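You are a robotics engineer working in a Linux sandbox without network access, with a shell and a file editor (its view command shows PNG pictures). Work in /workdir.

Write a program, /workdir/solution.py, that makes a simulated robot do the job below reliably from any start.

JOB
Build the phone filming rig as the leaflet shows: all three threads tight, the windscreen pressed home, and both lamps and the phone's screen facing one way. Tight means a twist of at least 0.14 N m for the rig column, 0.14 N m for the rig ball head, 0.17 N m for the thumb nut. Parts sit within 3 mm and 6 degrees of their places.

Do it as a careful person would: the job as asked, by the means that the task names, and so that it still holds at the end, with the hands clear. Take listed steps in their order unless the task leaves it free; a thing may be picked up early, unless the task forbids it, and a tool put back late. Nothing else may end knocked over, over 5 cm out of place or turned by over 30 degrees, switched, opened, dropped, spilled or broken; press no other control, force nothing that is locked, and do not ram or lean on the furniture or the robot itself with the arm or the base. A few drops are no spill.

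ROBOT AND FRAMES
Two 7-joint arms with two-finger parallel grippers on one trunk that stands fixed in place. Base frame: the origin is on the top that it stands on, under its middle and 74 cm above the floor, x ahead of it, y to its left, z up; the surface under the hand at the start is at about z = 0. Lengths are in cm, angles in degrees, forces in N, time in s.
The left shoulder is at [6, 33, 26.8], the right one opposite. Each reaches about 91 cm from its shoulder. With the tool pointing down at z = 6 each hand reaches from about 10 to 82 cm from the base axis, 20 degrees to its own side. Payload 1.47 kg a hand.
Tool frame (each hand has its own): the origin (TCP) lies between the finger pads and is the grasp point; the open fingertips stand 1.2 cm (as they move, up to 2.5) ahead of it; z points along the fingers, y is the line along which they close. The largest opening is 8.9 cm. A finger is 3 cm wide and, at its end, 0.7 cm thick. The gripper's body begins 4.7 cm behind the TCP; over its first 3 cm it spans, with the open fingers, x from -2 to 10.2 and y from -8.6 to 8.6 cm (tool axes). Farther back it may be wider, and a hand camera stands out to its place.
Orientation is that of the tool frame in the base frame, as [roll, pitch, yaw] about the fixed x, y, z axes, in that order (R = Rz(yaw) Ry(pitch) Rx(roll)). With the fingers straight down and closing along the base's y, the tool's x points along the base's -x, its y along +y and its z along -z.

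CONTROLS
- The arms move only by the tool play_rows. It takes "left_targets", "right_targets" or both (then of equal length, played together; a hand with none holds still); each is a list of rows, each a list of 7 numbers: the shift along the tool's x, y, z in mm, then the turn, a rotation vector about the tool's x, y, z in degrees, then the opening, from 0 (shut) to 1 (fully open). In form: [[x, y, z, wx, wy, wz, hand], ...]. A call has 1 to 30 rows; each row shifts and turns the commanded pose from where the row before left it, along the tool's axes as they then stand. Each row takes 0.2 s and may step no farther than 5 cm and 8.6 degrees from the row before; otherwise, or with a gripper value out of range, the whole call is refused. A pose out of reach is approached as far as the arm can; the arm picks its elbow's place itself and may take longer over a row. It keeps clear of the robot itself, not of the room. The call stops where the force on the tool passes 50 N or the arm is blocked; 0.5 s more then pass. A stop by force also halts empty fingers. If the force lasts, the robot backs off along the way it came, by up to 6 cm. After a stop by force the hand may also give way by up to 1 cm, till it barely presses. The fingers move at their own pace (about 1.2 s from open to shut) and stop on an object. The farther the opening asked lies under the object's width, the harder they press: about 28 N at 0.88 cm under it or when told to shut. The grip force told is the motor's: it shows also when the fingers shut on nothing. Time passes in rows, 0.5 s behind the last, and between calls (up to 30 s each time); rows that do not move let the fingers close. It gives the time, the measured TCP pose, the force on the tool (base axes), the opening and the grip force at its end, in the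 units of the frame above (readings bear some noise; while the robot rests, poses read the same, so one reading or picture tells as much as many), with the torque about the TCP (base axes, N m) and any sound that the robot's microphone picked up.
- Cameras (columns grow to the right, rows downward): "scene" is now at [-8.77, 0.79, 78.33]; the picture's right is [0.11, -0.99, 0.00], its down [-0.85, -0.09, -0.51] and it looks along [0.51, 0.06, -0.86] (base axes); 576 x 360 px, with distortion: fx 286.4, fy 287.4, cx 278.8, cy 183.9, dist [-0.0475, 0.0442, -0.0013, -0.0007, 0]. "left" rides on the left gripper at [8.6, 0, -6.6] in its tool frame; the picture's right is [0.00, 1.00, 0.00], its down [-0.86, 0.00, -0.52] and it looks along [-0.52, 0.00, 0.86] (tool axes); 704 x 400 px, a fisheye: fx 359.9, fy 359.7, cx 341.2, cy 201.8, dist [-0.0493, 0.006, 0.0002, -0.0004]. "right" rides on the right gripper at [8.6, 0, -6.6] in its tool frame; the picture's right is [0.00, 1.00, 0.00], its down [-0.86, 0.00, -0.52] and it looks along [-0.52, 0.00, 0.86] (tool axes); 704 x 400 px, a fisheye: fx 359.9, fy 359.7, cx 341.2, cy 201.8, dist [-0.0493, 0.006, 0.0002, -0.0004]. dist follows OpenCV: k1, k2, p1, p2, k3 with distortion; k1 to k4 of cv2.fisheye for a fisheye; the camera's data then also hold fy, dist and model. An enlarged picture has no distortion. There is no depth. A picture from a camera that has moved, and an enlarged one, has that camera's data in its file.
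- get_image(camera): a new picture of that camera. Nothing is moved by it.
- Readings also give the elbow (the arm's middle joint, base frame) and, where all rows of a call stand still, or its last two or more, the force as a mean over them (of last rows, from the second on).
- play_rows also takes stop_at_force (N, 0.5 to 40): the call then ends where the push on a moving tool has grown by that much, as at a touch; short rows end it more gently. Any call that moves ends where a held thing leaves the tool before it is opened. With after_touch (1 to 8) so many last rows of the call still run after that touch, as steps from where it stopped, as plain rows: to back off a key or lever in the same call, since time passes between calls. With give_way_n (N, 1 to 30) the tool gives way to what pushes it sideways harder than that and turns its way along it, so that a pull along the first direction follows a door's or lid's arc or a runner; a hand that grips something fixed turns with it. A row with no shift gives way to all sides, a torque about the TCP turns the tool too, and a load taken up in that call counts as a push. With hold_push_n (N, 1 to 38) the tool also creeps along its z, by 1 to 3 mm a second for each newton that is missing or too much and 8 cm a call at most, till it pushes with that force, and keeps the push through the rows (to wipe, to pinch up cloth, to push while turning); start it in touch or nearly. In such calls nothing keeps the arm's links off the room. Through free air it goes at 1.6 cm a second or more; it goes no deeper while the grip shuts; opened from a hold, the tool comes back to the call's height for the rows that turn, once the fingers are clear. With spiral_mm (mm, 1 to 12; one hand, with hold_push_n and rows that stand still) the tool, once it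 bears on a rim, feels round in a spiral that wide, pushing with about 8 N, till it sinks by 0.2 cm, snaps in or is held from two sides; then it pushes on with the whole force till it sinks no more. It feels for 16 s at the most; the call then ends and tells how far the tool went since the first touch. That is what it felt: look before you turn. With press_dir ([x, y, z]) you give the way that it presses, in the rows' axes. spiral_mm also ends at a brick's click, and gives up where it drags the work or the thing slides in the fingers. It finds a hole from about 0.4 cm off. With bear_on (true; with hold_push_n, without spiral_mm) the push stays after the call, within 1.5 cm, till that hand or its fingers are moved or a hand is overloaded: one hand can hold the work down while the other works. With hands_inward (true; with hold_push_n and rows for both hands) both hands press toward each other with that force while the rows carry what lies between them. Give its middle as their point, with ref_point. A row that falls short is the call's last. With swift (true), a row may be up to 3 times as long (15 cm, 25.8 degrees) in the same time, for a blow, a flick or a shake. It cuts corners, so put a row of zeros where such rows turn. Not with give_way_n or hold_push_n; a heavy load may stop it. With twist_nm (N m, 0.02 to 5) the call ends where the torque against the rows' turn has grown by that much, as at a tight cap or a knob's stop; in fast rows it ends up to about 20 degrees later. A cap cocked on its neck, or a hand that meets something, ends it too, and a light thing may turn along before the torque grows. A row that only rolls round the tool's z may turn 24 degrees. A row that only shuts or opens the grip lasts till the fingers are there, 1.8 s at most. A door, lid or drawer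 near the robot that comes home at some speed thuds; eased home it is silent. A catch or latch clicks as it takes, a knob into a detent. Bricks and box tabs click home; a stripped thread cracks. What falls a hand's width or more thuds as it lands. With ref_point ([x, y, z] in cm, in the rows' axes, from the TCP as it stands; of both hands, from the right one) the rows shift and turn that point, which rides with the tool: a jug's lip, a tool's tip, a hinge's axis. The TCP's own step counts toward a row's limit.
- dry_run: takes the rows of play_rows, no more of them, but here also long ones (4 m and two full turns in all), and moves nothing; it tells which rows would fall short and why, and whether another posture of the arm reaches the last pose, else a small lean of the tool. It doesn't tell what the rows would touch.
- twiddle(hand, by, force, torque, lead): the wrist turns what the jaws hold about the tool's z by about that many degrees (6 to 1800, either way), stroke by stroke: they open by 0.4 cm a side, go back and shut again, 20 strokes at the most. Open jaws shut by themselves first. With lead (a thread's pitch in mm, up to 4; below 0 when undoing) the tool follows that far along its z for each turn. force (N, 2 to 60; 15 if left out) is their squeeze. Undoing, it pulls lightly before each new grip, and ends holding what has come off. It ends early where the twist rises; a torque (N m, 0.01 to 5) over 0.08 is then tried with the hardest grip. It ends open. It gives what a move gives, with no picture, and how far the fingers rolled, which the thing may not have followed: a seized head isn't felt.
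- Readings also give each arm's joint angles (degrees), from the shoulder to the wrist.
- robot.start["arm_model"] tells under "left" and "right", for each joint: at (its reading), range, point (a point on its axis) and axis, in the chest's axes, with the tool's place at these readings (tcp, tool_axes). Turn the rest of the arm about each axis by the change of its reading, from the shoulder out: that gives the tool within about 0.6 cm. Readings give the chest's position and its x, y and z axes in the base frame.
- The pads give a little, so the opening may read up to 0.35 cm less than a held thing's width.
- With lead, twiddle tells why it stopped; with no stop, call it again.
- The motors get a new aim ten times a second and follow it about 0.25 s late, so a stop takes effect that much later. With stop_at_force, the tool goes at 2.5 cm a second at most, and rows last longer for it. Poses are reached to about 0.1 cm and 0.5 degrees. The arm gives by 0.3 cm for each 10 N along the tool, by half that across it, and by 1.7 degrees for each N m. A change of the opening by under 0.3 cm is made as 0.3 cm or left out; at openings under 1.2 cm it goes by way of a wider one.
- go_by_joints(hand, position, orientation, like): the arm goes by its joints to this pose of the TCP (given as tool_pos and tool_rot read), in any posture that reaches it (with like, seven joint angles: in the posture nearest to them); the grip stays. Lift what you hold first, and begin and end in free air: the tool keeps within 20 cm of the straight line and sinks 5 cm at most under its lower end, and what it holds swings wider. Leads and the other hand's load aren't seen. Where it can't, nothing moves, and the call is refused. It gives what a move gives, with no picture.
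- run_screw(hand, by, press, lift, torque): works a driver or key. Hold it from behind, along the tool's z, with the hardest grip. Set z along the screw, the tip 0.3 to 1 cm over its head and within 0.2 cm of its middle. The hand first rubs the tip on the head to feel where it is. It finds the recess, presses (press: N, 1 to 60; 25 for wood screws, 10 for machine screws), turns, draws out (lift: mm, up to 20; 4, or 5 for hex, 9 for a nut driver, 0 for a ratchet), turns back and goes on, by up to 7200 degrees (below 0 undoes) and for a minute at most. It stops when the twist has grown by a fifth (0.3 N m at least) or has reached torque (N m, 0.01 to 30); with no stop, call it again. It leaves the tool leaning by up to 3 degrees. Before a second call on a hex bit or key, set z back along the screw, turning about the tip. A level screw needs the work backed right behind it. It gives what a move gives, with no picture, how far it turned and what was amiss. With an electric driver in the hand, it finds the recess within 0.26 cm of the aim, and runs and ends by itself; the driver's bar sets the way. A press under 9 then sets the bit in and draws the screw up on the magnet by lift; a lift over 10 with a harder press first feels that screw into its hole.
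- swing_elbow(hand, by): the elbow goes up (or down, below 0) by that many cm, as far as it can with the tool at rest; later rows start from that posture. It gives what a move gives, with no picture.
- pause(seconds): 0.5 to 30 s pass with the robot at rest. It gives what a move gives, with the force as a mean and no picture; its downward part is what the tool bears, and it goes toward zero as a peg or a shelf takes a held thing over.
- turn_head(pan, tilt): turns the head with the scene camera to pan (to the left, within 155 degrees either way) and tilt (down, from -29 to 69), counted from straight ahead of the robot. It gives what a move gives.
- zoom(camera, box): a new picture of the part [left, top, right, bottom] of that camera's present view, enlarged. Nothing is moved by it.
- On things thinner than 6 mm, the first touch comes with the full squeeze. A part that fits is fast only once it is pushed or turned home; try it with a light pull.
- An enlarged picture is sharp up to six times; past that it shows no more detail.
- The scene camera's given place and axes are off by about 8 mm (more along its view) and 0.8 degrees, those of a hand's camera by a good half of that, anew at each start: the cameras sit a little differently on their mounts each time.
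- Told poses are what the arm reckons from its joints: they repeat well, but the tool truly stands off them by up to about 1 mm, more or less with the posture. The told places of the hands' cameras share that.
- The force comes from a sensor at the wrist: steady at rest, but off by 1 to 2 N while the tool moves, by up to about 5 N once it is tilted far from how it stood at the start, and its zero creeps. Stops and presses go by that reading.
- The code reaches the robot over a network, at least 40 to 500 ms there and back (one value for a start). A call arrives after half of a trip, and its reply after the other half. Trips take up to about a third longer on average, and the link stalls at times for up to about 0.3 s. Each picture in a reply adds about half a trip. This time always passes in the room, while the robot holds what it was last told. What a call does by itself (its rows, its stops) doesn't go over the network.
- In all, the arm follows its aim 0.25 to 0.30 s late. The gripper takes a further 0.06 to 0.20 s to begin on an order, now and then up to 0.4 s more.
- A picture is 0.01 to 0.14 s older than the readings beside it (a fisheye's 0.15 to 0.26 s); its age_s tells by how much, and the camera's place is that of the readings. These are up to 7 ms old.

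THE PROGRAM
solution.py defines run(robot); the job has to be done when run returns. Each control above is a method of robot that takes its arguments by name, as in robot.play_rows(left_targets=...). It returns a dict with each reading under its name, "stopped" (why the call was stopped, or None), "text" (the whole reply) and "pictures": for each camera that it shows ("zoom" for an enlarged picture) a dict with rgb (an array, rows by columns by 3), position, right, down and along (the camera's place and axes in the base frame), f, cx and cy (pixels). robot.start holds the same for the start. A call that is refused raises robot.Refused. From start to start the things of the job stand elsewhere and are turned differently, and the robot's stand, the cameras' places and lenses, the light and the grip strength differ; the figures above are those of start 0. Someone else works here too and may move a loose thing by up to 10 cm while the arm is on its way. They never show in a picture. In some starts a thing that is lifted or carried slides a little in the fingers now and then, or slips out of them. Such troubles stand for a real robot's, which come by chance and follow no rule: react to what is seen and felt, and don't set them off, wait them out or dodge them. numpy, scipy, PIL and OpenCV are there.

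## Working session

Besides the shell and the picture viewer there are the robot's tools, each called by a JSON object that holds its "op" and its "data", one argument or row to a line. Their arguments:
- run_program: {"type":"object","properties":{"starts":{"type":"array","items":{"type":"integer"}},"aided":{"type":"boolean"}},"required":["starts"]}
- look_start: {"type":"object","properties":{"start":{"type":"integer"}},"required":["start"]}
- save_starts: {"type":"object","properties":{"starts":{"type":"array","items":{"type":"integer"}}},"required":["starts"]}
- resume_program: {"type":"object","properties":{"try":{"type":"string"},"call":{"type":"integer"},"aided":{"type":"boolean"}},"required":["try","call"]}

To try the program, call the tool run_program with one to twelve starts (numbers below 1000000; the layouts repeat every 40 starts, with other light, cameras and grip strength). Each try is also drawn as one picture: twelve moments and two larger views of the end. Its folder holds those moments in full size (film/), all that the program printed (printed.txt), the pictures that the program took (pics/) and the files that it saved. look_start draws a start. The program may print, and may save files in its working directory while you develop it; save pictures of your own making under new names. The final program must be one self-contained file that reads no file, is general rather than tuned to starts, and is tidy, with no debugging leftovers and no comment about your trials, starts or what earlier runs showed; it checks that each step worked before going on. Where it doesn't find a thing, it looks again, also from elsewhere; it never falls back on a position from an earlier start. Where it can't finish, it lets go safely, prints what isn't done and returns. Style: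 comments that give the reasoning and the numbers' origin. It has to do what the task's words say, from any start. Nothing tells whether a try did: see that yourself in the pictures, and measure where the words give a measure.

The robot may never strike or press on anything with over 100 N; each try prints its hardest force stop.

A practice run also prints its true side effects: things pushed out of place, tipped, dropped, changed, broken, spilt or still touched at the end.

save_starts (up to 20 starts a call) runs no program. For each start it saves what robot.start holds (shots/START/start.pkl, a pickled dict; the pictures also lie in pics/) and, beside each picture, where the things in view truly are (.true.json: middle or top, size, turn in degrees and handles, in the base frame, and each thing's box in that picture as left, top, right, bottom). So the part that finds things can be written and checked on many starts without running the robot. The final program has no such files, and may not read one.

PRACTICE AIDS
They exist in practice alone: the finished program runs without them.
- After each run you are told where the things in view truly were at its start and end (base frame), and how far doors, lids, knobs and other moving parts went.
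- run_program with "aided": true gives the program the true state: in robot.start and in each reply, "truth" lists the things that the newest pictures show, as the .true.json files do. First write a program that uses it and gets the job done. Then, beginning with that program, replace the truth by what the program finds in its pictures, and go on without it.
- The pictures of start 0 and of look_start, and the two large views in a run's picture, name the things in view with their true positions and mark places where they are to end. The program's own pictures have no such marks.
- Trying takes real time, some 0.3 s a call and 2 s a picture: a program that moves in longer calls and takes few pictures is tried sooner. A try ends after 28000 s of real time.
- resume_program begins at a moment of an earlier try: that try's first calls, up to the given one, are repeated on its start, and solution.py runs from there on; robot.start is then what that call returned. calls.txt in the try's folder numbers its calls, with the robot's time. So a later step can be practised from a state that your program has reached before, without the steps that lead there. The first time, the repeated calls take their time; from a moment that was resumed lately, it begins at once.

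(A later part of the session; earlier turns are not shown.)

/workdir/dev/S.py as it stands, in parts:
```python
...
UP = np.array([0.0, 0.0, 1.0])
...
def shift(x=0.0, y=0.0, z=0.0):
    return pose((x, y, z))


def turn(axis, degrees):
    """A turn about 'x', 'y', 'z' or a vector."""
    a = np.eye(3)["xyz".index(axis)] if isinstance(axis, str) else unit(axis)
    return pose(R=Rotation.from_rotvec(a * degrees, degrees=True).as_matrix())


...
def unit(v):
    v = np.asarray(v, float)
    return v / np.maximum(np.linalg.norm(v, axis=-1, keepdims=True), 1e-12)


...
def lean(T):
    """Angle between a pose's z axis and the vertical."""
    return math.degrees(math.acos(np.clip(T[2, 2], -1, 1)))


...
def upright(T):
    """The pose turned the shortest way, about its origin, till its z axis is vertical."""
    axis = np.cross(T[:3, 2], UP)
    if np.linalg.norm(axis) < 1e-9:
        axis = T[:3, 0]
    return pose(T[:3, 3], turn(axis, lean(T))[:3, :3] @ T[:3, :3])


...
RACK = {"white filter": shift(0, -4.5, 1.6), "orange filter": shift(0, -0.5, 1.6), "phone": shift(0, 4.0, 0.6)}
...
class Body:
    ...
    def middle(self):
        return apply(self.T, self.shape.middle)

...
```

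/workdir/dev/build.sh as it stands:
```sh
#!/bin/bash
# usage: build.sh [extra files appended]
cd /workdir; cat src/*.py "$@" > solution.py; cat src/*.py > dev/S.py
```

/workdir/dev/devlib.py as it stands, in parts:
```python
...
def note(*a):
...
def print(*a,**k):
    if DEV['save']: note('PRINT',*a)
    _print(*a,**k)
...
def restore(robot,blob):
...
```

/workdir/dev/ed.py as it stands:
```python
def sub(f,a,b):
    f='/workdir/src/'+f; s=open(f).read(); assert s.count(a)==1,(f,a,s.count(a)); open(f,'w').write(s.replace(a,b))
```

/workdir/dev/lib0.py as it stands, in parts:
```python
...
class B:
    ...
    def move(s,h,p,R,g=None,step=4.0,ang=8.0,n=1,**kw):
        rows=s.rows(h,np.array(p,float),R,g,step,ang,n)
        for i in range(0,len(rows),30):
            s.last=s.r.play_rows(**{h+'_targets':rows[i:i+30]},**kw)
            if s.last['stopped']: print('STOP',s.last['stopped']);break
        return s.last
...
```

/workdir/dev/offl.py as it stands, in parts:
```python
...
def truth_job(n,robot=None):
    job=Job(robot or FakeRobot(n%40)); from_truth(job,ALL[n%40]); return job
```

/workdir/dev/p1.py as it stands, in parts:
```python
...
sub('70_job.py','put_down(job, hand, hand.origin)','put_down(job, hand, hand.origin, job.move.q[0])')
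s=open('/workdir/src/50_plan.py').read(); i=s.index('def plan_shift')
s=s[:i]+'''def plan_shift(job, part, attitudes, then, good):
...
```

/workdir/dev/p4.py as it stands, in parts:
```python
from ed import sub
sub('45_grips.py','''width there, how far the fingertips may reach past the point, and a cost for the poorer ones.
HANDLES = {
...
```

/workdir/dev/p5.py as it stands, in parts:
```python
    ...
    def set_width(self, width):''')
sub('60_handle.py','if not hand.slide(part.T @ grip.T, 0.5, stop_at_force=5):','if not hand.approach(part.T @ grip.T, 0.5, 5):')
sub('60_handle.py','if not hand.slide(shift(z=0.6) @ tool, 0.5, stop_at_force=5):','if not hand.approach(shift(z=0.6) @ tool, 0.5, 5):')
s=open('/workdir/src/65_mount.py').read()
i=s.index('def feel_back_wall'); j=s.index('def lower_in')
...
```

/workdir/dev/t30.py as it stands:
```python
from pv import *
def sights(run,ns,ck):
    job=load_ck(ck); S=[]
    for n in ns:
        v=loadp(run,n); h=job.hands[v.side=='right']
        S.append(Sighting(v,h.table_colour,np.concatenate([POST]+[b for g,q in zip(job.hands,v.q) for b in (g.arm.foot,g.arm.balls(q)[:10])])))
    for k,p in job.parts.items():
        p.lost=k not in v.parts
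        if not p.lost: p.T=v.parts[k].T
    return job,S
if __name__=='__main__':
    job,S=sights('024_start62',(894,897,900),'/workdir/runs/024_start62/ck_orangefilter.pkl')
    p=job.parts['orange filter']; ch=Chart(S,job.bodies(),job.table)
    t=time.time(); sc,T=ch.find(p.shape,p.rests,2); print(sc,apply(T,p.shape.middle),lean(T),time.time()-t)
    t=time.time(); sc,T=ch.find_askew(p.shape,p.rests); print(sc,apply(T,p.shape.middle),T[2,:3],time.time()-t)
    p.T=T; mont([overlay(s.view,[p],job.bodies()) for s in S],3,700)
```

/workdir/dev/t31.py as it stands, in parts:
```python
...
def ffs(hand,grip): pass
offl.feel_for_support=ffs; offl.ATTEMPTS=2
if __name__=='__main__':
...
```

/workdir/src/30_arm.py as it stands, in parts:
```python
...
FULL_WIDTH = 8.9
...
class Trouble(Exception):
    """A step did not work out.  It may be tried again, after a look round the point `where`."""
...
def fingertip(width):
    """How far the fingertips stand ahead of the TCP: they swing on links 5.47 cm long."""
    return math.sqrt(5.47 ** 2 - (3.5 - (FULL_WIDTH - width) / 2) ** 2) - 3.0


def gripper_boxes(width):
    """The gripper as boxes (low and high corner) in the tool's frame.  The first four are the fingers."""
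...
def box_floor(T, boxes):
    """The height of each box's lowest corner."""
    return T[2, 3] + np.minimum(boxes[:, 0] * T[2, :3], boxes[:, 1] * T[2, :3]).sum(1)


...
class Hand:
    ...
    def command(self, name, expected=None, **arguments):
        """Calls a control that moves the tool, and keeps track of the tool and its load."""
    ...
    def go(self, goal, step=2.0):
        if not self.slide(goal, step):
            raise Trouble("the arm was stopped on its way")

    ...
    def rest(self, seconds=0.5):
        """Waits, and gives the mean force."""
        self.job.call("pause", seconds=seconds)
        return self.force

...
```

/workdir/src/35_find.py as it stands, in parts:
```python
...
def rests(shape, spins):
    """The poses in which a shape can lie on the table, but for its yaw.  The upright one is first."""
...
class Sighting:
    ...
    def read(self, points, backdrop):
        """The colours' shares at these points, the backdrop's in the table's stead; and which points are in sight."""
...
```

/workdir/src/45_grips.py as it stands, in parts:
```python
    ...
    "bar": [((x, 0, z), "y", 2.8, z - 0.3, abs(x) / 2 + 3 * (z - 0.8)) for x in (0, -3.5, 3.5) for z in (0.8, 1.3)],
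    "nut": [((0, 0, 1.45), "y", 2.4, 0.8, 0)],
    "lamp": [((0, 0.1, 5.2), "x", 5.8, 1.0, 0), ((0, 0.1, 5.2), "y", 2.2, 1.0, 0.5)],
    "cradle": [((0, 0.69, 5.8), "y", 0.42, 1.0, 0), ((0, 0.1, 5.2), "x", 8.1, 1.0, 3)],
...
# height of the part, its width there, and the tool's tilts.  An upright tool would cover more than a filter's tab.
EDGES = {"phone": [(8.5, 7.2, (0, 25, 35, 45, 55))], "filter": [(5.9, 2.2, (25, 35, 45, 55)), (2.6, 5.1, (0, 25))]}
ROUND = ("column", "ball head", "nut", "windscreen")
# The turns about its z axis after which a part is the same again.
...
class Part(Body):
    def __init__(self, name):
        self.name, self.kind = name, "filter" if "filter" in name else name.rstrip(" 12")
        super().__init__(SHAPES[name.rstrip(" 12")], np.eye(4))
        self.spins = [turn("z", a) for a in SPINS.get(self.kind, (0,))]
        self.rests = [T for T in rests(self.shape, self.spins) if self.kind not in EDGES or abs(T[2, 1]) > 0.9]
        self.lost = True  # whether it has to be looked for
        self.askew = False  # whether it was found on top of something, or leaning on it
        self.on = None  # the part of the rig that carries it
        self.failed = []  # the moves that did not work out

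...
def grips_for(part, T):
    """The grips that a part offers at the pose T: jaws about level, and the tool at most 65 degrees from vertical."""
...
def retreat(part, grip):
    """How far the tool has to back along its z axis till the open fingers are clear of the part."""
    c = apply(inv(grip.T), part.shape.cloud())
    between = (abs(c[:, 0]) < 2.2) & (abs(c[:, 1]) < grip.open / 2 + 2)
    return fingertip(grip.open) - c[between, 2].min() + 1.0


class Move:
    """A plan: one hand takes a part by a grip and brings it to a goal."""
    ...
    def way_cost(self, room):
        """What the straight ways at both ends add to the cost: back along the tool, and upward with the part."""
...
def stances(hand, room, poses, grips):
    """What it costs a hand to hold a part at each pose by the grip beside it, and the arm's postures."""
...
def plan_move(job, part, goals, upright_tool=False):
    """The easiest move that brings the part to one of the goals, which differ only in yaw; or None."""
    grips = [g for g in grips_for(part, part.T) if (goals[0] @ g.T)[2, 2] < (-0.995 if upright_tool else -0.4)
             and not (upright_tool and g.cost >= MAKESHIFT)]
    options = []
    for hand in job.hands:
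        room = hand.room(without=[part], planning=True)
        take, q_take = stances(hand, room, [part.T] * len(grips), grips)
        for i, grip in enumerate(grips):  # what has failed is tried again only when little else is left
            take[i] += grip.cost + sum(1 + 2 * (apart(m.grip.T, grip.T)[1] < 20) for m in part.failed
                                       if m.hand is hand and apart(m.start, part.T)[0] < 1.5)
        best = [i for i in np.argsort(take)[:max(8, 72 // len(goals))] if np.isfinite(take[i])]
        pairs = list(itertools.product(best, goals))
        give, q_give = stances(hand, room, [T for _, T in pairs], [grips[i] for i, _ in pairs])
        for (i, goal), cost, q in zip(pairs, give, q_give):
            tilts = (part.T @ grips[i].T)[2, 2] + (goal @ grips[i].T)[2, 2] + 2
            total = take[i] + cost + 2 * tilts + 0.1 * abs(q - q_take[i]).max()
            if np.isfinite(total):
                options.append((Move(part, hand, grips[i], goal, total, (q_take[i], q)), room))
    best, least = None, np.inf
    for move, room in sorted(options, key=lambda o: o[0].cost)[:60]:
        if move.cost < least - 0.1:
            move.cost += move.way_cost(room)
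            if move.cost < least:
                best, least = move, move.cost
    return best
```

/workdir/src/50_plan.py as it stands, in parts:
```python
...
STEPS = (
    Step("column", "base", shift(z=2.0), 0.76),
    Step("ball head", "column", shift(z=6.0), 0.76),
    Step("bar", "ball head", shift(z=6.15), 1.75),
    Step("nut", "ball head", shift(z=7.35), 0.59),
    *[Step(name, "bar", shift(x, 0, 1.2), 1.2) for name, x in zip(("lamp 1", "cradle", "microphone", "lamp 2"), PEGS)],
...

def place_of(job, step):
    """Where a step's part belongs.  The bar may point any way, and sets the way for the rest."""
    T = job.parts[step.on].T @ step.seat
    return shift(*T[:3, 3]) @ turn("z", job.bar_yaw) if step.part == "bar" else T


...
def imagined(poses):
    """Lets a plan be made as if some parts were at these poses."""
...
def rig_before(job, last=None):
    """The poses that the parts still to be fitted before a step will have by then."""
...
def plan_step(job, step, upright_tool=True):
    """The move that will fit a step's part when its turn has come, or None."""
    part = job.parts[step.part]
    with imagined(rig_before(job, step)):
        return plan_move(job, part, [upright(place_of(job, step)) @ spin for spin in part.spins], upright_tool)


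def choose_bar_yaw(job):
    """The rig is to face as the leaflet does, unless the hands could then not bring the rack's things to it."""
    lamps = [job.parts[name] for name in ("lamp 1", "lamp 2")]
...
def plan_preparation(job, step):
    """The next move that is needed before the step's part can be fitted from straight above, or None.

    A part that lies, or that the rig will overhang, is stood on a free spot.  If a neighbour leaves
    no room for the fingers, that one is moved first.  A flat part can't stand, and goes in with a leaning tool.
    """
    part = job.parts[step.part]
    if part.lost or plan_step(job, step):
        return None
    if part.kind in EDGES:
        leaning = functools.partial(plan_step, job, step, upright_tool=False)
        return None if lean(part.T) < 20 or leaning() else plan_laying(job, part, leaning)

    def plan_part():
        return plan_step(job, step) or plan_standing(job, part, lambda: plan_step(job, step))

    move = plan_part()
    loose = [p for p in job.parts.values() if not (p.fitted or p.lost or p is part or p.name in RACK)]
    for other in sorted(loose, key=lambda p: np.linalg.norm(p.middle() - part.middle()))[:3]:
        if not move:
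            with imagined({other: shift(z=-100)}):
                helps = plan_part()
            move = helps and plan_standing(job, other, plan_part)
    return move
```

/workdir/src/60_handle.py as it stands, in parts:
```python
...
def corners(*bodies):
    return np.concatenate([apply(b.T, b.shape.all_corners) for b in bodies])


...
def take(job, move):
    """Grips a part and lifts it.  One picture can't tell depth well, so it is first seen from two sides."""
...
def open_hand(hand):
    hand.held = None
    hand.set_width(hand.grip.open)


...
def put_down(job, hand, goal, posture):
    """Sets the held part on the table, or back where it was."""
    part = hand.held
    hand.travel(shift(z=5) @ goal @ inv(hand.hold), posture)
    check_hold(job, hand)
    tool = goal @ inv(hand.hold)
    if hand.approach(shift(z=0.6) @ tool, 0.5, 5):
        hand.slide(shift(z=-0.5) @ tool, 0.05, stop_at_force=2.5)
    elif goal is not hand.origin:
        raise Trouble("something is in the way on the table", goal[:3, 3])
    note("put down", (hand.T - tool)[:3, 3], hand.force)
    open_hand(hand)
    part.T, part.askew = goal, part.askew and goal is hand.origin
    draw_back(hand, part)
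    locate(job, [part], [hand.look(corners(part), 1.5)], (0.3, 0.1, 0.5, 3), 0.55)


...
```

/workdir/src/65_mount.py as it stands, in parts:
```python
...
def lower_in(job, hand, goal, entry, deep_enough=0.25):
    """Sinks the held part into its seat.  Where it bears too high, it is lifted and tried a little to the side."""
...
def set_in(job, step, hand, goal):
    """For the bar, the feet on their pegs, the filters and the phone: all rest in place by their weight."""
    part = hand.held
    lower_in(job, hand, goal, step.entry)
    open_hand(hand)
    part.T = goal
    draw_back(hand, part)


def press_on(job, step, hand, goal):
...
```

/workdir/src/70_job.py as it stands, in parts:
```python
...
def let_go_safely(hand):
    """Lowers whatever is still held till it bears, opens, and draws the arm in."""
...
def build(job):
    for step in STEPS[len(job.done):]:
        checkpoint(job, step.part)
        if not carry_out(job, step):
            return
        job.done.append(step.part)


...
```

```bash
cat /tmp/a.txt /tmp/b.txt | cut -c1-200
```

```text
0 white filter up [ 0. -1.  0.] [ 28. -37.] OK 3s  whif:L9.5 [ 10. -47.  37. 160. 158. -16.  58.]
0 phone up [ 0. -1.  0.] [ 53. -15.] FAIL 3s  {phone: no hand can bring the phone to its place.} 
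0 phone up [0. 1. 0.] [ 50. -19.] OK 9s  >pho:L9.2 pho:L5.2 [ 23.  33.  -0.  74.  15. 126.  18.]
0 orange filter up [ 0. -1.  0.] [ 49. -19.] FAIL 4s  {orange filter: no hand can bring the orange filter to its pl} 
1 white filter up [ 0. -1.  0.] [ 19. -35.] FAIL 3s  {white filter: no hand can bring the white filter to its plac} 
1 phone up [ 0. -1.  0.] [ 15. -50.] OK 6s  >pho:R10.3 pho:R6.2 [ 75. -29.   1. 144. -38.  65. -81.]
1 phone up [0. 1. 0.] [ 20. -50.] OK 2s  pho:R4.9 [  30.   16.    0.  101.   31.  109. -146.]
1 orange filter up [ 0. -1.  0.] [ 23. -35.] OK 2s  oraf:R10.7 [ 87. -90.  -3. 172. -38.  98. -92.]
2 white filter up [ 0. -1.  0.] [ 26. -30.] OK 2s  whif:R8.4 [ 74.   2.   0. 118. -40.  62. -77.]
2 phone up [ 0. -1.  0.] [ 16. -25.] OK 4s  pho:R7.4 [ 74. -13.   0. 134. -51.  64. -71.]
2 phone up [0. 1. 0.] [ 65. -45.] OK 2s  pho:R5.8 [ 28.  35.   0.  79.  39. 119.  40.]
2 orange filter up [ 0. -1.  0.] [ 16. -26.] OK 2s  oraf:R9.7 [ 78. -67.  -1. 171. -48.  78. -82.]
3 white filter up [ 0. -1.  0.] [ 20. -40.] OK 7s  >whif:R11.3 whif:L6.8 [  44.  -42.    1.  164.  -54.   31. -101.]
3 phone up [ 0. -1.  0.] [ 68. -30.] FAIL 2s  {phone: no hand can bring the phone to its place.} 
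3 phone up [0. 1. 0.] [ 64. -46.] OK 1s  pho:R4.9 [ 30.  31.   1.  73.  28. 111.  40.]
3 orange filter up [ 0. -1.  0.] [ 24. -40.] OK 3s  oraf:R12.7 [ 71.  -6.  17. 166. 106. -67. 158.]
4 white filter up [ 0. -1.  0.] [ 32. -33.] FAIL 5s  {white filter: no hand can bring the white filter to its plac} 
4 phone up [ 0. -1.  0.] [ 55. -35.] OK 1s  pho:R5.4 [ 69.   7.  -0. 109. -39.  63. -83.]
4 phone up [0. 1. 0.] [ 50. -26.] OK 15s  >pho:R9.4 {phone: a pose is too close to something.} >pho:R11.9 pho:L5.7 [ 25.  25.   0.  81.  12. 117.  16.]
4 orange filter up [ 0. -1.  0.] [ 48. -38.] OK 2s  oraf:R6.2 [ 70. -32.  -1. 154. -53.  61. -73.]
0 lamp 1 up [0. 0. 1.] [51. -6.] OK 2s  lam1:R0.4 [58. 32.  0. 75. -0. 73. 66.]
0 lamp 1 up [ 0. -1. -0.] [55. -1.] OK 11s  >lam1:R3.7 >lam1:R3.4 lam1:L0.3 [ 21. -20.   0. 139.   0.  61.  13.]
0 lamp 1 up [0. 1. 0.] [55. -7.] OK 13s  >lam1:R3.1 >lam1:L3.0 lam1:L0.2 [ 21. -20.   0. 139.   0.  61.  13.]
0 lamp 1 up [-1.  0.  0.] [ 49. -10.] OK 27s  >lam1:R5.3 >lam1:R4.2 lam1:L0.7 [ 21. -20.   0. 139.   0.  61.  13.]
0 lamp 1 up [1. 0. 0.] [49. -7.] OK 15s  >lam1:L4.6 >lam1:R3.4 lam1:L0.1 [ 21. -20.   0. 139.   0.  61.  13.]
0 lamp 1 up [-0.  0. -1.] [53.  3.] FAIL 9s  {lamp 1: no hand can bring the lamp 1 to its place.} 
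0 cradle up [0. 0. 1.] [ 32. -35.] OK 5s  cra:R1.7 [ 53.  17.   0.  96.  -0.  67. 152.]
0 cradle up [ 0.  -1.  -0.1] [ 24. -22.] FAIL 29s  {cradle: no hand can bring the cradle to its place.} 
0 cradle up [ 0.   1.  -0.1] [ 17. -19.] FAIL 27s  {cradle: no hand can bring the cradle to its place.} 
0 cradle up [-1.  0.  0.] [ 30. -36.] OK 12s  >cra:R4.7 >cra:R3.6 cra:L0.5 [ 33. -14.  -0. 132.  -0.  62. 115.]
0 cradle up [1. 0. 0.] [ 30. -33.] OK 17s  >cra:R5.9 >cra:R3.8 cra:L0.2 [ 33. -14.   0. 132.   0.  62. -65.]
0 microphone up [0. 0. 1.] [ 25. -15.] OK 1s  mic:L0.1 [ 48.  -2.   0. 120.  -0.  62.  40.]
0 microphone up [ 0.  -1.  -0.1] [ 29. -11.] OK 3s  >mic:R3.3 mic:L0.1 [ 48.  -2.  -0. 120.  -0.  62. -50.]
0 microphone up [-0.  0. -1.] [ 25. -18.] FAIL 9s  {microphone: no hand can bring the microphone to its place.} 
0 nut up [0. 0. 1.] [35. 27.] OK 3s  nut:R1.9 [ 51.   8.  -0. 115.   0.  57. -39.]
0 nut up [ 0.1 -1.   0. ] [37. 33.] FAIL 74s  {nut: no hand can bring the nut to its place.} 
0 nut up [-0.  0. -1.] [35. 25.] FAIL 3s  {nut: no hand can bring the nut to its place.} 
0 windscreen up [0. 0. 1.] [29.  1.] OK 16s  win:L2.5 [ 48.  -3.   0. 118.  -0.  64. -80.]
0 windscreen up [ 0.1 -1.   0. ] [20. 10.] OK 22s  >win:L4.2 win:L0.3 [ 48.  -3.  -0. 118.  -0.  64. -20.]
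0 windscreen up [-0.  0. -1.] [29. -2.] FAIL 15s  {windscreen: no hand can bring the windscreen to its place.} 
1 lamp 1 up [0. 0. 1.] [ 37. -26.] OK 1s  lam1:L0.4 [  51.  -20.   -0.  139.   -0.   61. -135.]
1 lamp 1 up [ 0. -1. -0.] [ 15. -19.] FAIL 24s  {lamp 1: no hand can bring the lamp 1 to its place.} 
1 lamp 1 up [0. 1. 0.] [ 53. -49.] OK 3s  >lam1:R3.5 lam1:R0.3 [ 59.  -4.  -0. 123.  -0.  61.  65.]
1 lamp 1 up [-1.  0.  0.] [ 27. -33.] OK 13s  >lam1:L4.6 >lam1:R3.0 lam1:L0.4 [ 50. -20.   0. 139.   0.  61.  44.]
1 lamp 1 up [1. 0. 0.] [ 36. -22.] OK 3s  >lam1:R3.2 lam1:R0.5 [  59.   -4.    0.  123.    0.   61. -115.]
1 lamp 1 up [-0.  0. -1.] [ 42. -20.] FAIL 9s  {lamp 1: no hand can bring the lamp 1 to its place.} 
1 cradle up [0. 0. 1.] [ 18. -43.] OK 12s  >cra:R2.6 cra:L0.2 [ 58.  -8.  -0. 126.  -0.  62. -38.]
1 cradle up [ 0.  -1.  -0.1] [ 22. -41.] FAIL 35s  {cradle: no hand can bring the cradle to its place.} 
1 cradle up [ 0.   1.  -0.1] [ 16. -53.] FAIL 31s  {cradle: no hand can bring the cradle to its place.} 
1 cradle up [-1.  0.  0.] [ 13. -47.] OK 9s  >cra:R4.0 cra:L0.2 [ 58.  -8.  -0. 126.  -0.  62. -38.]
1 cradle up [1. 0. 0.] [ 21. -51.] OK 3s  >cra:R3.4 cra:L0.5 [ 58.  -8.   0. 126.   0.  62. 142.]
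1 microphone up [0. 0. 1.] [35. 17.] OK 1s  mic:R0.4 [ 40. -41.  -0. 152.  -0.  69. -44.]
1 microphone up [ 0.  -1.  -0.1] [30.  6.] OK 3s  >mic:R2.4 mic:L0.2 [ 67.  12.  -0. 103.   0.  66. -29.]
1 microphone up [-0.  0. -1.] [47. -7.] FAIL 5s  {microphone: no hand can bring the microphone to its place.} 
1 nut up [0. 0. 1.] [30. 17.] OK 3s  nut:R0.8 [ 48. -27.  -0. 150.  -0.  57. -42.]
1 nut up [ 0.1 -1.   0. ] [28.  7.] FAIL 34s  {nut: no hand can bring the nut to its place.} 
1 nut up [-0.  0. -1.] [41. -7.] FAIL 3s  {nut: no hand can bring the nut to its place.} 
1 windscreen up [0. 0. 1.] [ 24. -19.] FAIL 66s  {windscreen: no hand can bring the windscreen to its place.} 
```

```bash
kill -- -$(cat /tmp/bash_jobs.1000/f7e1d2e07434/pid) 2>/dev/null; cd /workdir/dev && python3 - <<'E'
from ed import sub
sub('45_grips.py','''    "nut": [((0, 0, 1.45), "y", 2.4, 0.8, 0)],
''','''    "nut": [((0, 0, 1.45), "y", 2.4, 0.8, 0), ((0, 0, 1.0), "y", 2.4, 0.3, 3)],
''')
sub('45_grips.py','''EDGES = {"phone": [(8.5, 7.2, (0, 25, 35, 45, 55))], "filter": [(5.9, 2.2, (25, 35, 45, 55)), (2.6, 5.1, (0, 25))]}
''','''EDGES = {"phone": [(8.5, 7.2, (0, 25, 35, 45, 55))], "cradle": [(5.0, 8.1, (25, 35, 45, 55))],
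         "filter": [(5.9, 2.2, (25, 35, 45, 55)), (2.6, 5.1, (0, 25))]}
''')
sub('45_grips.py','''if self.kind not in EDGES or abs(T[2, 1]) > 0.9]''','''if name not in RACK or abs(T[2, 1]) > 0.9]''')
sub('50_plan.py','''    if part.kind in EDGES:
''','''    if part.name in RACK:
''')
sub('50_plan.py','''    with imagined(rig_before(job, step)):
        return plan_move(job, part, [upright(place_of(job, step)) @ spin for spin in part.spins], upright_tool)
''','''    with imagined(rig_before(job, step)):
        place = upright(place_of(job, step))
        if part.kind == "filter" and lean(part.T) > 20:
            place = shift(z=LAST_SLIDE) @ place
        return plan_move(job, part, [place @ spin for spin in part.spins], upright_tool)
''')
sub('50_plan.py','''

def place_of(job, step):''','''# Leaning fingers that hold a filter by its edges meet the lamp early, and it slides the last bit by itself.
LAST_SLIDE = 1.8


def place_of(job, step):''')
sub('65_mount.py','''    lower_in(job, hand, goal, step.entry)
    open_hand(hand)
''','''    if part.kind == "filter" and hand.grip.by_edges:
        lower_in(job, hand, goal, step.entry, LAST_SLIDE + 0.4)
        hand.go(shift(z=0.15) @ hand.T)
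    else:
        lower_in(job, hand, goal, step.entry)
    open_hand(hand)
''')
sub('45_grips.py','''        pairs = list(itertools.product(best, goals))
        give, q_give = stances(hand, room, [T for _, T in pairs], [grips[i] for i, _ in pairs])
        for (i, goal), cost, q in zip(pairs, give, q_give):
            tilts = (part.T @ grips[i].T)[2, 2] + (goal @ grips[i].T)[2, 2] + 2
            total = take[i] + cost + 2 * tilts + 0.1 * abs(q - q_take[i]).max()
''','''        # Where the fingers would meet the table first, the part is let go up to 7 mm above it.
        pairs = [(i, shift(z=np.clip(0.15 - box_floor(goal @ grips[i].T, gripper_boxes(grips[i].width)[:4]).min(), 0, 0.7)) @ goal)
                 for i, goal in itertools.product(best, goals)]
        give, q_give = stances(hand, room, [T for _, T in pairs], [grips[i] for i, _ in pairs])
        for (i, goal), cost, q in zip(pairs, give, q_give):
            tilts = (part.T @ grips[i].T)[2, 2] + (goal @ grips[i].T)[2, 2] + 2
            total = take[i] + cost + 2 * tilts + 0.1 * abs(q - q_take[i]).max() + 6 * (goal - goals[0])[2, 3]
''')
sub('60_handle.py','''    part.T, part.askew = goal, part.askew and goal is hand.origin
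''','''    part.T = goal
    if goal is not hand.origin:
        part.T, part.askew = shift(z=-corners(part)[:, 2].min()) @ goal, False
''')
E
cd /workdir; export OMP_NUM_THREADS=1 OPENBLAS_NUM_THREADS=1; sed -i 's/offl.ATTEMPTS=2/offl.ATTEMPTS=1/' dev/t31.py; (timeout 500 python3 dev/t31.py 0,1,2,3,4,5,6,7,8,9,10,11 "white filter" phone "orange filter" > /tmp/a.txt 2>&1 & timeout 500 python3 dev/t31.py 0,1,2 cradle nut > /tmp/b.txt 2>&1; wait; cat /tmp/a.txt /tmp/b.txt | cut -c1-150)
```

```text
0 white filter up [ 0. -1.  0.] [ 28. -37.] OK 2s  whif:L6.4 [ 15.  37.   0.  75.   9. 133.   9.]
0 phone up [ 0. -1.  0.] [ 53. -15.] FAIL 1s  {phone: no hand can bring the phone to its place.} 
0 phone up [0. 1. 0.] [ 50. -19.] OK 7s  >pho:L9.2 pho:L5.2 [ 23.  33.  -0.  74.  15. 126.  18.]
0 orange filter up [ 0. -1.  0.] [ 49. -19.] FAIL 2s  {orange filter: no hand can bring the orange filter to its pl} 
1 white filter up [ 0. -1.  0.] [ 19. -35.] FAIL 1s  {white filter: no hand can bring the white filter to its plac} 
1 phone up [ 0. -1.  0.] [ 15. -50.] OK 5s  >pho:R10.3 pho:R6.2 [ 75. -29.   1. 144. -38.  65. -81.]
1 phone up [0. 1. 0.] [ 20. -50.] OK 1s  pho:R4.9 [  30.   16.    0.  101.   31.  109. -146.]
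1 orange filter up [ 0. -1.  0.] [ 23. -35.] OK 1s  oraf:R7.7 [ 11. -19.   0. 131.  10. 102.  16.]
2 white filter up [ 0. -1.  0.] [ 26. -30.] OK 1s  whif:R7.6 [ 74.   1.  -0. 116. -39.  64. -79.]
2 phone up [ 0. -1.  0.] [ 16. -25.] OK 3s  pho:R7.4 [ 74. -13.   0. 134. -51.  64. -71.]
2 phone up [0. 1. 0.] [ 65. -45.] OK 2s  pho:R5.8 [ 28.  35.   0.  79.  39. 119.  40.]
2 orange filter up [ 0. -1.  0.] [ 16. -26.] OK 2s  oraf:R8.1 [ 14.  -1.   0. 117.  17. 106.  21.]
3 white filter up [ 0. -1.  0.] [ 20. -40.] OK 6s  >whif:R10.3 whif:L5.7 [  46.  -44.    1.  163.  -51.   34. -105.]
3 phone up [ 0. -1.  0.] [ 68. -30.] FAIL 1s  {phone: no hand can bring the phone to its place.} 
3 phone up [0. 1. 0.] [ 64. -46.] OK 1s  pho:R4.9 [ 30.  31.   1.  73.  28. 111.  40.]
3 orange filter up [ 0. -1.  0.] [ 24. -40.] OK 2s  oraf:R7.5 [  10.   25.    0.   94.   20.  124. -161.]
4 white filter up [ 0. -1.  0.] [ 32. -33.] FAIL 2s  {white filter: no hand can bring the white filter to its plac} 
4 phone up [ 0. -1.  0.] [ 55. -35.] OK 1s  pho:R5.4 [ 69.   7.  -0. 109. -39.  63. -83.]
4 phone up [0. 1. 0.] [ 50. -26.] FAIL 6s  >pho:R9.4 {phone: a pose is too close to something.} [ 61.   0.  -0. 159.  -0.  21. -21.]
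4 orange filter up [ 0. -1.  0.] [ 48. -38.] OK 1s  oraf:R5.3 [ 71. -34.  -1. 152. -52.  64. -75.]
5 white filter up [ 0. -1.  0.] [ 31. -35.] OK 1s  whif:R7.0 [ 74.  18.  -1.  95. -38.  64. -87.]
5 phone up [ 0. -1.  0.] [43. -9.] FAIL 5s  >pho:L9.7 {phone: a pose is too close to something.} [ 68.   5.  -0. 152.   0.  23. -14.]
5 phone up [0. 1. 0.] [ 48. -12.] FAIL 6s  >pho:R9.7 {phone: a pose is too close to something.} [ 73.  21.  -0. 127.   0.  31. -31.]
5 orange filter up [ 0. -1.  0.] [ 35. -35.] OK 1s  oraf:R5.4 [ 66. -37.   2. 159. -65.  58. 110.]
6 white filter up [ 0. -1.  0.] [ 47. -14.] FAIL 11s  >whif:R10.4 {white filter: a pose is too close to something.} [ 73.  23.  -0. 124.  -0.  33.   0
6 phone up [ 0. -1.  0.] [ 52. -26.] FAIL 6s  >pho:L9.9 {phone: a pose is too close to something.} [ 72.  24.   0. 123.  -0.  33.   0.]
6 phone up [0. 1. 0.] [ 58. -36.] FAIL 1s  {phone: no hand can bring the phone to its place.} 
6 orange filter up [ 0. -1.  0.] [ 51. -14.] OK 2s  oraf:L5.8 [ 72. -10.  -0. 133. -57.  50. -80.]
7 white filter up [ 0. -1.  0.] [ 28. -14.] FAIL 4s  >whif:L10.2 {white filter: a pose is too close to something.} [ 73.  15.  -0. 136.   0.  28. -30.
7 phone up [ 0. -1.  0.] [37. 11.] FAIL 4s  >pho:R11.1 {phone: a pose is too close to something.} [ 44.  33.  -0. 107.   0.  40. 149.]
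7 phone up [0. 1. 0.] [48. -4.] OK 1s  pho:L5.5 [  6.  31.   0.  83.  -5. 131.  -6.]
7 orange filter up [ 0. -1.  0.] [38. -1.] OK 1s  oraf:R6.1 [  36.   41.    1.   66.   40.  111. -130.]
8 white filter up [ 0. -1.  0.] [ 28. -47.] OK 1s  whif:R6.9 [ 68.   2.   0. 116. -40.  59. -85.]
8 phone up [ 0. -1.  0.] [ 63. -33.] OK 1s  pho:R5.5 [ 70. -11.   0. 137. -66.  60. -65.]
8 phone up [0. 1. 0.] [ 37. -46.] OK 1s  pho:R5.0 [  29.   40.    0.   64.   33.  121. -140.]
8 orange filter up [ 0. -1.  0.] [ 32. -47.] OK 1s  oraf:R7.1 [ 13.  10.  -0. 103.  14. 109.  19.]
9 white filter up [ 0. -1.  0.] [ 29. -35.] FAIL 3s  {white filter: no hand can bring the white filter to its plac} 
9 phone up [ 0. -1.  0.] [ 44. -29.] OK 8s  >pho:R11.0 pho:R6.0 [ 74.  -4.   0. 135. -74.  70. 127.]
9 phone up [0. 1. 0.] [ 33. -31.] OK 2s  pho:R5.0 [  28.   38.    0.   68.   34.  118. -138.]
9 orange filter up [ 0. -1.  0.] [ 40. -25.] OK 8s  >oraf:R12.3 oraf:R6.7 [ 10.  15.   0. 101.  18. 115.  20.]
10 white filter up [ 0. -1.  0.] [ 21. -41.] OK 3s  whif:R9.0 [ 34.  53.   3.  51.  49. 117.  57.]
10 phone up [ 0. -1.  0.] [ 41. -24.] FAIL 6s  >pho:R10.0 {phone: a pose is too close to something.} [ 73.  24.  -0. 123.   0.  33.   0.]
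10 phone up [0. 1. 0.] [ 52. -37.] OK 1s  pho:R5.3 [ 35.  25.   1.  84.  33. 102.  48.]
10 orange filter up [ 0. -1.  0.] [ 43. -42.] OK 2s  oraf:R6.2 [ 84. -45.  -1. 158. -46.  79. -69.]
11 white filter up [ 0. -1.  0.] [ 30. -12.] FAIL 8s  >whif:R11.6 {white filter: a pose is too close to something.} [ 33.  17.  -0. 133.   0.  29.  -0
11 phone up [ 0. -1.  0.] [ 54. -31.] OK 5s  >pho:R12.6 pho:L7.6 [  54.  -70.   -0.  173.  -43.   53. -111.]
11 phone up [0. 1. 0.] [ 38. -12.] OK 1s  pho:L5.5 [ 18.  25.   0.  92.  16. 126.  15.]
11 orange filter up [ 0. -1.  0.] [ 34. -12.] OK 9s  >oraf:L10.7 oraf:L6.5 [  36.   42.   -0.   68.   36.  125. -143.]
0 cradle up [0. 0. 1.] [ 32. -35.] OK 4s  cra:R1.7 [ 53.  17.   0.  96.  -0.  67. 152.]
0 cradle up [ 0.  -1.  -0.1] [ 24. -22.] OK 20s  >cra:L10.7 >cra:L5.9 cra:L0.3 [ 33. -14.  -0. 132.  -0.  62. 115.]
0 cradle up [ 0.   1.  -0.1] [ 17. -19.] OK 21s  >cra:L12.2 >cra:R6.6 cra:L0.3 [ 33. -14.  -0. 132.  -0.  62. 115.]
0 cradle up [-1.  0.  0.] [ 30. -36.] OK 11s  >cra:R4.7 >cra:R3.6 cra:L0.5 [ 33. -14.  -0. 132.  -0.  62. 115.]
0 cradle up [1. 0. 0.] [ 30. -33.] OK 15s  >cra:R5.9 >cra:R3.8 cra:L0.2 [ 33. -14.   0. 132.   0.  62. -65.]
0 nut up [0. 0. 1.] [35. 27.] OK 3s  nut:R1.9 [ 51.   8.  -0. 115.   0.  57. -39.]
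0 nut up [ 0.1 -1.   0. ] [37. 33.] OK 29s  >nut:L5.0 >nut:R4.3 nut:L0.7 [ 41.  -7.  -0. 132.  -0.  55. -49.]
0 nut up [-0.  0. -1.] [35. 25.] FAIL 5s  {nut: no hand can bring the nut to its place.} 
1 cradle up [0. 0. 1.] [ 18. -43.] OK 9s  >cra:R2.6 cra:L0.2 [ 58.  -8.  -0. 126.  -0.  62. -38.]
1 cradle up [ 0.  -1.  -0.1] [ 22. -41.] OK 26s  >cra:R14.6 >cra:R6.7 cra:R0.3 [ 53. -18.  -0. 136.  -0.  62. -31.]
1 cradle up [ 0.   1.  -0.1] [ 16. -53.] OK 27s  >cra:R12.3 >cra:R7.0 cra:R0.2 [ 53. -18.  -0. 136.  -0.  62. -31.]
1 cradle up [-1.  0.  0.] [ 13. -47.] OK 7s  >cra:R4.0 cra:L0.2 [ 58.  -8.  -0. 126.  -0.  62. -38.]
1 cradle up [1. 0. 0.] [ 21. -51.] OK 3s  >cra:R3.4 cra:L0.5 [ 58.  -8.   0. 126.   0.  62. 142.]
1 nut up [0. 0. 1.] [30. 17.] OK 3s  nut:R0.8 [ 48. -27.  -0. 150.  -0.  57. -42.]
1 nut up [ 0.1 -1.   0. ] [28.  7.] OK 38s  >mic:R4.2 >nut:R3.5 nut:L0.7 [ 63.   4.  -0. 120.   0.  56. -27.]
1 nut up [-0.  0. -1.] [41. -7.] OK 26s  >nut:L13.7 >nut:L3.7 nut:L0.7 [ 63.   4.  -0. 120.   0.  56. -27.]
2 cradle up [0. 0. 1.] [17. -9.] OK 1s  cra:L0.1 [ 48.  -9.  -0. 127.  -0.  62. -51.]
2 cradle up [ 0.  -1.  -0.1] [ 27. -24.] OK 61s  >mic:R8.6 >cra:L7.1 cra:L0.3 [ 48.  -9.  -0. 127.  -0.  62. -51.]
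2 cradle up [ 0.   1.  -0.1] [12. -3.] FAIL 105s  >cra:R14.9 {cradle: no free way for the arm.} {While recovering: a pose is too close to something.} 
2 cradle up [-1.  0.  0.] [ 14. -14.] OK 12s  >cra:R4.0 cra:R0.1 [ 51.  -4.  -0. 122.   0.  62. -30.]
2 cradle up [1. 0. 0.] [21. 10.] OK 16s  >cra:R3.4 >cra:R3.0 cra:R0.5 [ 51.  -4.   0. 122.   0.  62. 150.]
2 nut up [0. 0. 1.] [1. 8.] FAIL 26s  {nut: no hand can bring the nut to its place.} 
```

```bash
cd /workdir/dev && python3 - <<'E'
from ed import sub
sub('45_grips.py','''    return fingertip(grip.open) - c[between, 2].min() + 1.0
''','''    return max(fingertip(grip.open) - c[between, 2].min() + 1, 3)
''')
E
cat > t32.py <<'E'
from offl import *
def setup(n,name):
    job=truth_job(n); choose_bar_yaw(job); step=[s for s in STEPS if s.part==name][0]; p=job.parts[name]; home=p.T
    for s in STEPS[:STEPS.index(step)]:
        q=job.parts[s.part]; q.T=place_of(job,s); q.on=job.parts[s.on]; job.done.append(s.part)
        if s.part=='nut': job.parts['bar'].T=job.parts['bar'].T@turn('z',-8)
    return job,step,p,home
def best(job,p,goals,T):
    grips=[g for g in grips_for(p,T) if (goals[0]@g.T)[2,2]<-.4 and (g.T[0,2]**2<1) and box_floor(T@g.T,gripper_boxes(g.width)[4:]).min()>.15]
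    b=np.inf
    for h in job.hands:
        room=h.room(without=[p],planning=True); pairs=list(itertools.product(grips,goals))
        c,q=stances(h,room,[G for _,G in pairs],[g for g,_ in pairs])
        for (g,G),cc,qq in zip(pairs,c,q):
            if cc<b:
                m=Move(p,h,g,G,0,(qq,qq)); m.start=G; b=min(b,cc+m.way_cost(room)/2)
    return b
for n in map(int,sys.argv[1:]):
    o=[]
    for name in RACK:
        job,step,p,home=setup(n,name); place=upright(place_of(job,step))
        if p.kind=='filter': place=shift(z=LAST_SLIDE)@place
        T=shift(30,0)@p.rests[0]
        o.append('%s rig %4.1f %4.1f rack %4.1f %4.1f'%(name[:3],best(job,p,[place],T),best(job,p,[place@turn('z',180)],T),best(job,p,[home],T),best(job,p,[home@turn('z',180)],T)))
    print('%2d'%n,' | '.join(o),flush=True)
E
cd /workdir; export OMP_NUM_THREADS=1 OPENBLAS_NUM_THREADS=1; (python3 dev/t32.py $(seq 0 19) > /tmp/a.txt 2>&1 & python3 dev/t32.py $(seq 20 39) > /tmp/b.txt 2>&1; wait; cat /tmp/a.txt /tmp/b.txt | cut -c1-150)
```

```text
 0 whi rig  0.8  0.4 rack  inf  inf | ora rig  0.2  0.5 rack  2.0  0.0 | pho rig  0.2  0.0 rack  0.4  0.0
 1 whi rig  0.5  0.5 rack  inf  inf | ora rig  2.0  0.5 rack  inf  0.0 | pho rig  0.9  0.1 rack  3.9  0.0
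 2 whi rig  0.6  0.5 rack  inf  inf | ora rig  0.8  0.5 rack  inf  0.0 | pho rig  0.2  0.1 rack  2.4  0.0
 3 whi rig  0.2  0.5 rack  4.3  inf | ora rig  0.7  0.5 rack  2.4  0.0 | pho rig  0.2  0.1 rack  1.1  0.0
 4 whi rig  0.6  0.4 rack  inf  inf | ora rig  0.2  0.5 rack  2.0  0.0 | pho rig  0.2  0.0 rack  0.4  0.0
 5 whi rig  1.0  0.4 rack  inf  inf | ora rig  0.2  0.5 rack  2.0  0.0 | pho rig  0.2  0.1 rack  0.4  0.0
 6 whi rig  0.8  0.4 rack  inf  inf | ora rig  0.2  0.5 rack  2.0  0.0 | pho rig  0.2  0.0 rack  0.4  0.0
 7 whi rig  0.9  0.4 rack  0.2  inf | ora rig  0.7  0.5 rack  0.3  0.1 | pho rig  1.4  0.0 rack  0.3  0.1
 8 whi rig  0.2  0.5 rack  4.3  inf | ora rig  0.8  0.5 rack  2.4  0.0 | pho rig  0.2  0.1 rack  1.1  0.0
 9 whi rig  0.2  0.5 rack  4.3  inf | ora rig  0.7  0.5 rack  2.4  0.0 | pho rig  0.2  0.1 rack  1.1  0.0
10 whi rig  1.0  0.4 rack  inf  inf | ora rig  0.3  0.5 rack  inf  0.0 | pho rig  0.3  0.1 rack  1.7  0.0
11 whi rig  2.6  0.4 rack  inf  inf | ora rig  0.3  0.5 rack  inf  0.0 | pho rig  0.9  0.0 rack  3.0  0.0
12 whi rig  2.1  0.4 rack  inf  inf | ora rig  0.2  0.5 rack  0.5  0.0 | pho rig  0.9  0.0 rack  0.3  0.0
13 whi rig  0.2  0.5 rack  4.3  inf | ora rig  0.9  0.5 rack  2.4  0.0 | pho rig  0.2  0.1 rack  1.1  0.0
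14 whi rig  0.2  0.4 rack  inf  inf | ora rig  0.2  0.5 rack  2.0  0.2 | pho rig  0.2  0.0 rack  0.4  inf
15 whi rig  0.2  0.5 rack  0.6  inf | ora rig  3.2  0.4 rack  0.4  0.1 | pho rig  0.2  0.1 rack  0.3  0.1
16 whi rig  0.8  0.4 rack  inf  inf | ora rig  0.2  0.5 rack  2.0  0.0 | pho rig  0.2  0.0 rack  0.4  0.0
17 whi rig  0.2  0.5 rack  inf  inf | ora rig  1.9  0.4 rack  1.4  0.0 | pho rig  0.2  0.1 rack  0.7  0.0
18 whi rig  0.3  0.4 rack  inf  inf | ora rig  0.2  0.5 rack  2.0  0.0 | pho rig  0.2  0.0 rack  0.4  inf
19 whi rig  1.0  0.4 rack  inf  inf | ora rig  0.2  0.5 rack  2.0  0.0 | pho rig  0.2  0.0 rack  0.4  0.0
20 whi rig  0.2  0.5 rack  4.3  inf | ora rig  0.8  0.5 rack  2.4  0.0 | pho rig  0.2  0.1 rack  1.1  0.0
21 whi rig  0.2  0.5 rack  inf  inf | ora rig  1.6  0.4 rack  inf  0.1 | pho rig  0.4  0.1 rack  inf  0.5
22 whi rig  1.0  0.4 rack  inf  inf | ora rig  0.2  0.5 rack  2.0  0.0 | pho rig  0.2  0.1 rack  0.4  0.0
23 whi rig  0.2  0.5 rack  inf  inf | ora rig  1.5  0.4 rack  1.4  0.1 | pho rig  0.2  0.1 rack  0.7  inf
24 whi rig  0.2  0.5 rack  inf  inf | ora rig  1.9  0.4 rack  1.4  0.0 | pho rig  0.2  0.1 rack  0.7  0.6
25 whi rig  0.2  0.5 rack  4.3  inf | ora rig  0.8  0.5 rack  2.4  0.0 | pho rig  0.2  0.1 rack  1.1  0.0
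26 whi rig  0.2  0.5 rack  4.3  inf | ora rig  0.8  0.5 rack  2.4  0.0 | pho rig  0.2  0.1 rack  1.1  0.0
27 whi rig  0.6  0.4 rack  inf  inf | ora rig  0.2  0.5 rack  2.0  0.0 | pho rig  0.2  0.0 rack  0.4  0.0
28 whi rig  0.2  0.5 rack  4.3  inf | ora rig  0.8  0.5 rack  2.4  0.0 | pho rig  0.2  0.1 rack  1.1  0.0
29 whi rig  0.6  0.4 rack  inf  inf | ora rig  0.2  0.5 rack  2.0  0.0 | pho rig  0.2  0.0 rack  0.4  inf
30 whi rig  0.7  0.4 rack  inf  inf | ora rig  0.2  0.5 rack  2.0  0.0 | pho rig  0.2  0.0 rack  0.4  0.0
31 whi rig  0.6  0.4 rack  inf  inf | ora rig  0.2  0.5 rack  2.0  0.0 | pho rig  0.2  0.0 rack  0.4  0.0
32 whi rig  0.2  0.5 rack  inf  inf | ora rig  1.6  0.4 rack  1.4  0.0 | pho rig  0.2  0.1 rack  0.7  0.1
33 whi rig  0.2  0.5 rack  inf  inf | ora rig  1.1  0.5 rack  2.4  0.0 | pho rig  0.2  0.1 rack  0.9  0.0
34 whi rig  0.6  0.4 rack  inf  inf | ora rig  0.2  0.5 rack  2.0  0.0 | pho rig  0.2  0.0 rack  0.4  0.0
35 whi rig  0.2  0.5 rack  4.3  inf | ora rig  0.7  0.5 rack  2.4  0.0 | pho rig  0.2  0.1 rack  1.1  0.0
36 whi rig  0.2  0.5 rack  inf  inf | ora rig  1.4  0.4 rack  2.5  0.0 | pho rig  0.2  0.1 rack  0.9  0.0
37 whi rig  0.2  0.5 rack  inf  inf | ora rig  2.0  0.4 rack  inf  0.0 | pho rig  0.2  0.1 rack  2.9  0.0
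38 whi rig  0.2  0.4 rack  inf  inf | ora rig  0.3  0.5 rack  1.8  0.0 | pho rig  0.2  0.0 rack  1.0  0.2
39 whi rig  1.6  0.4 rack  inf  inf | ora rig  0.2  0.5 rack  0.5  0.0 | pho rig  0.8  0.0 rack  0.3  0.0
```

```bash
cd /workdir && cat > dev/ck.py <<'E'
"""ck.py ck.pkl... -> dev/blob.py ; prints the call to resume at"""
import sys,base64,zlib,pickle,os
B={}
for f in sys.argv[1:]:
    b=open(f,'rb').read(); d=pickle.loads(b); t=d['readings']['t']; B[t]=base64.b64encode(zlib.compress(b))
    C=[l.split() for l in open(os.path.dirname(f)+'/calls.txt') if l[0].isdigit()]
    print(f,'call',[c[0] for c in C if abs(float(c[1])-t)<.06],'n',d['n'],t)
open('/workdir/dev/blob.py','w').write('BLOBS=%r\n'%B+'''def resume(robot):
    return restore(robot,BLOBS[min(BLOBS,key=lambda t:abs(t-robot.start['t']))])
''')
E
cat > dev/drop.py <<'E'

DROPS={}; RNG=np.random.default_rng(0)
_take=take
def take(job,move):
    _take(job,move); part,hand=move.part,move.hand
    if DROPS.get(part.name,0)>0:
        DROPS[part.name]-=1
        d=unit(unit((move.goal-part.T)[:3,3]*[1,1,0])*RNG.uniform(.2,1.2)+UP); v=RNG.uniform(1.2,2.6); n=5; k=RNG.integers(1,3)
        row=list(hand.T[:3,:3].T@d*v*10)+[0,0,0]
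        hand.held=None; part.lost=True
        hand.command('play_rows',**{hand.side+'_targets':[row+[0 if i<k else hand.grip.open/FULL_WIDTH] for i in range(n)]}); hand.opening=hand.grip.open/FULL_WIDTH
        note('DEVDROP',part.name,d,v,k); hand.rest(1)
        raise Trouble(f'the {part.name} was dropped on purpose',part.middle())
def finish(job):
    try: build(job)
    finally:
        for hand in job.hands: let_go_safely(hand)
        print('done',len(job.done))
E
cat > dev/e21.py <<'E'

def run(robot):
    global RNG
    RNG=np.random.default_rng(1); DROPS.update({'white filter':1,'phone':1,'orange filter':1})
    finish(resume(robot))
E
python3 dev/ck.py runs/024_start44/ck_whitefilter.pkl; bash dev/build.sh dev/devlib.py dev/blob.py dev/drop.py dev/e21.py; python3 -c "import solution"
```

```text
runs/024_start44/ck_whitefilter.pkl call ['701'] n 702 1270.4
```

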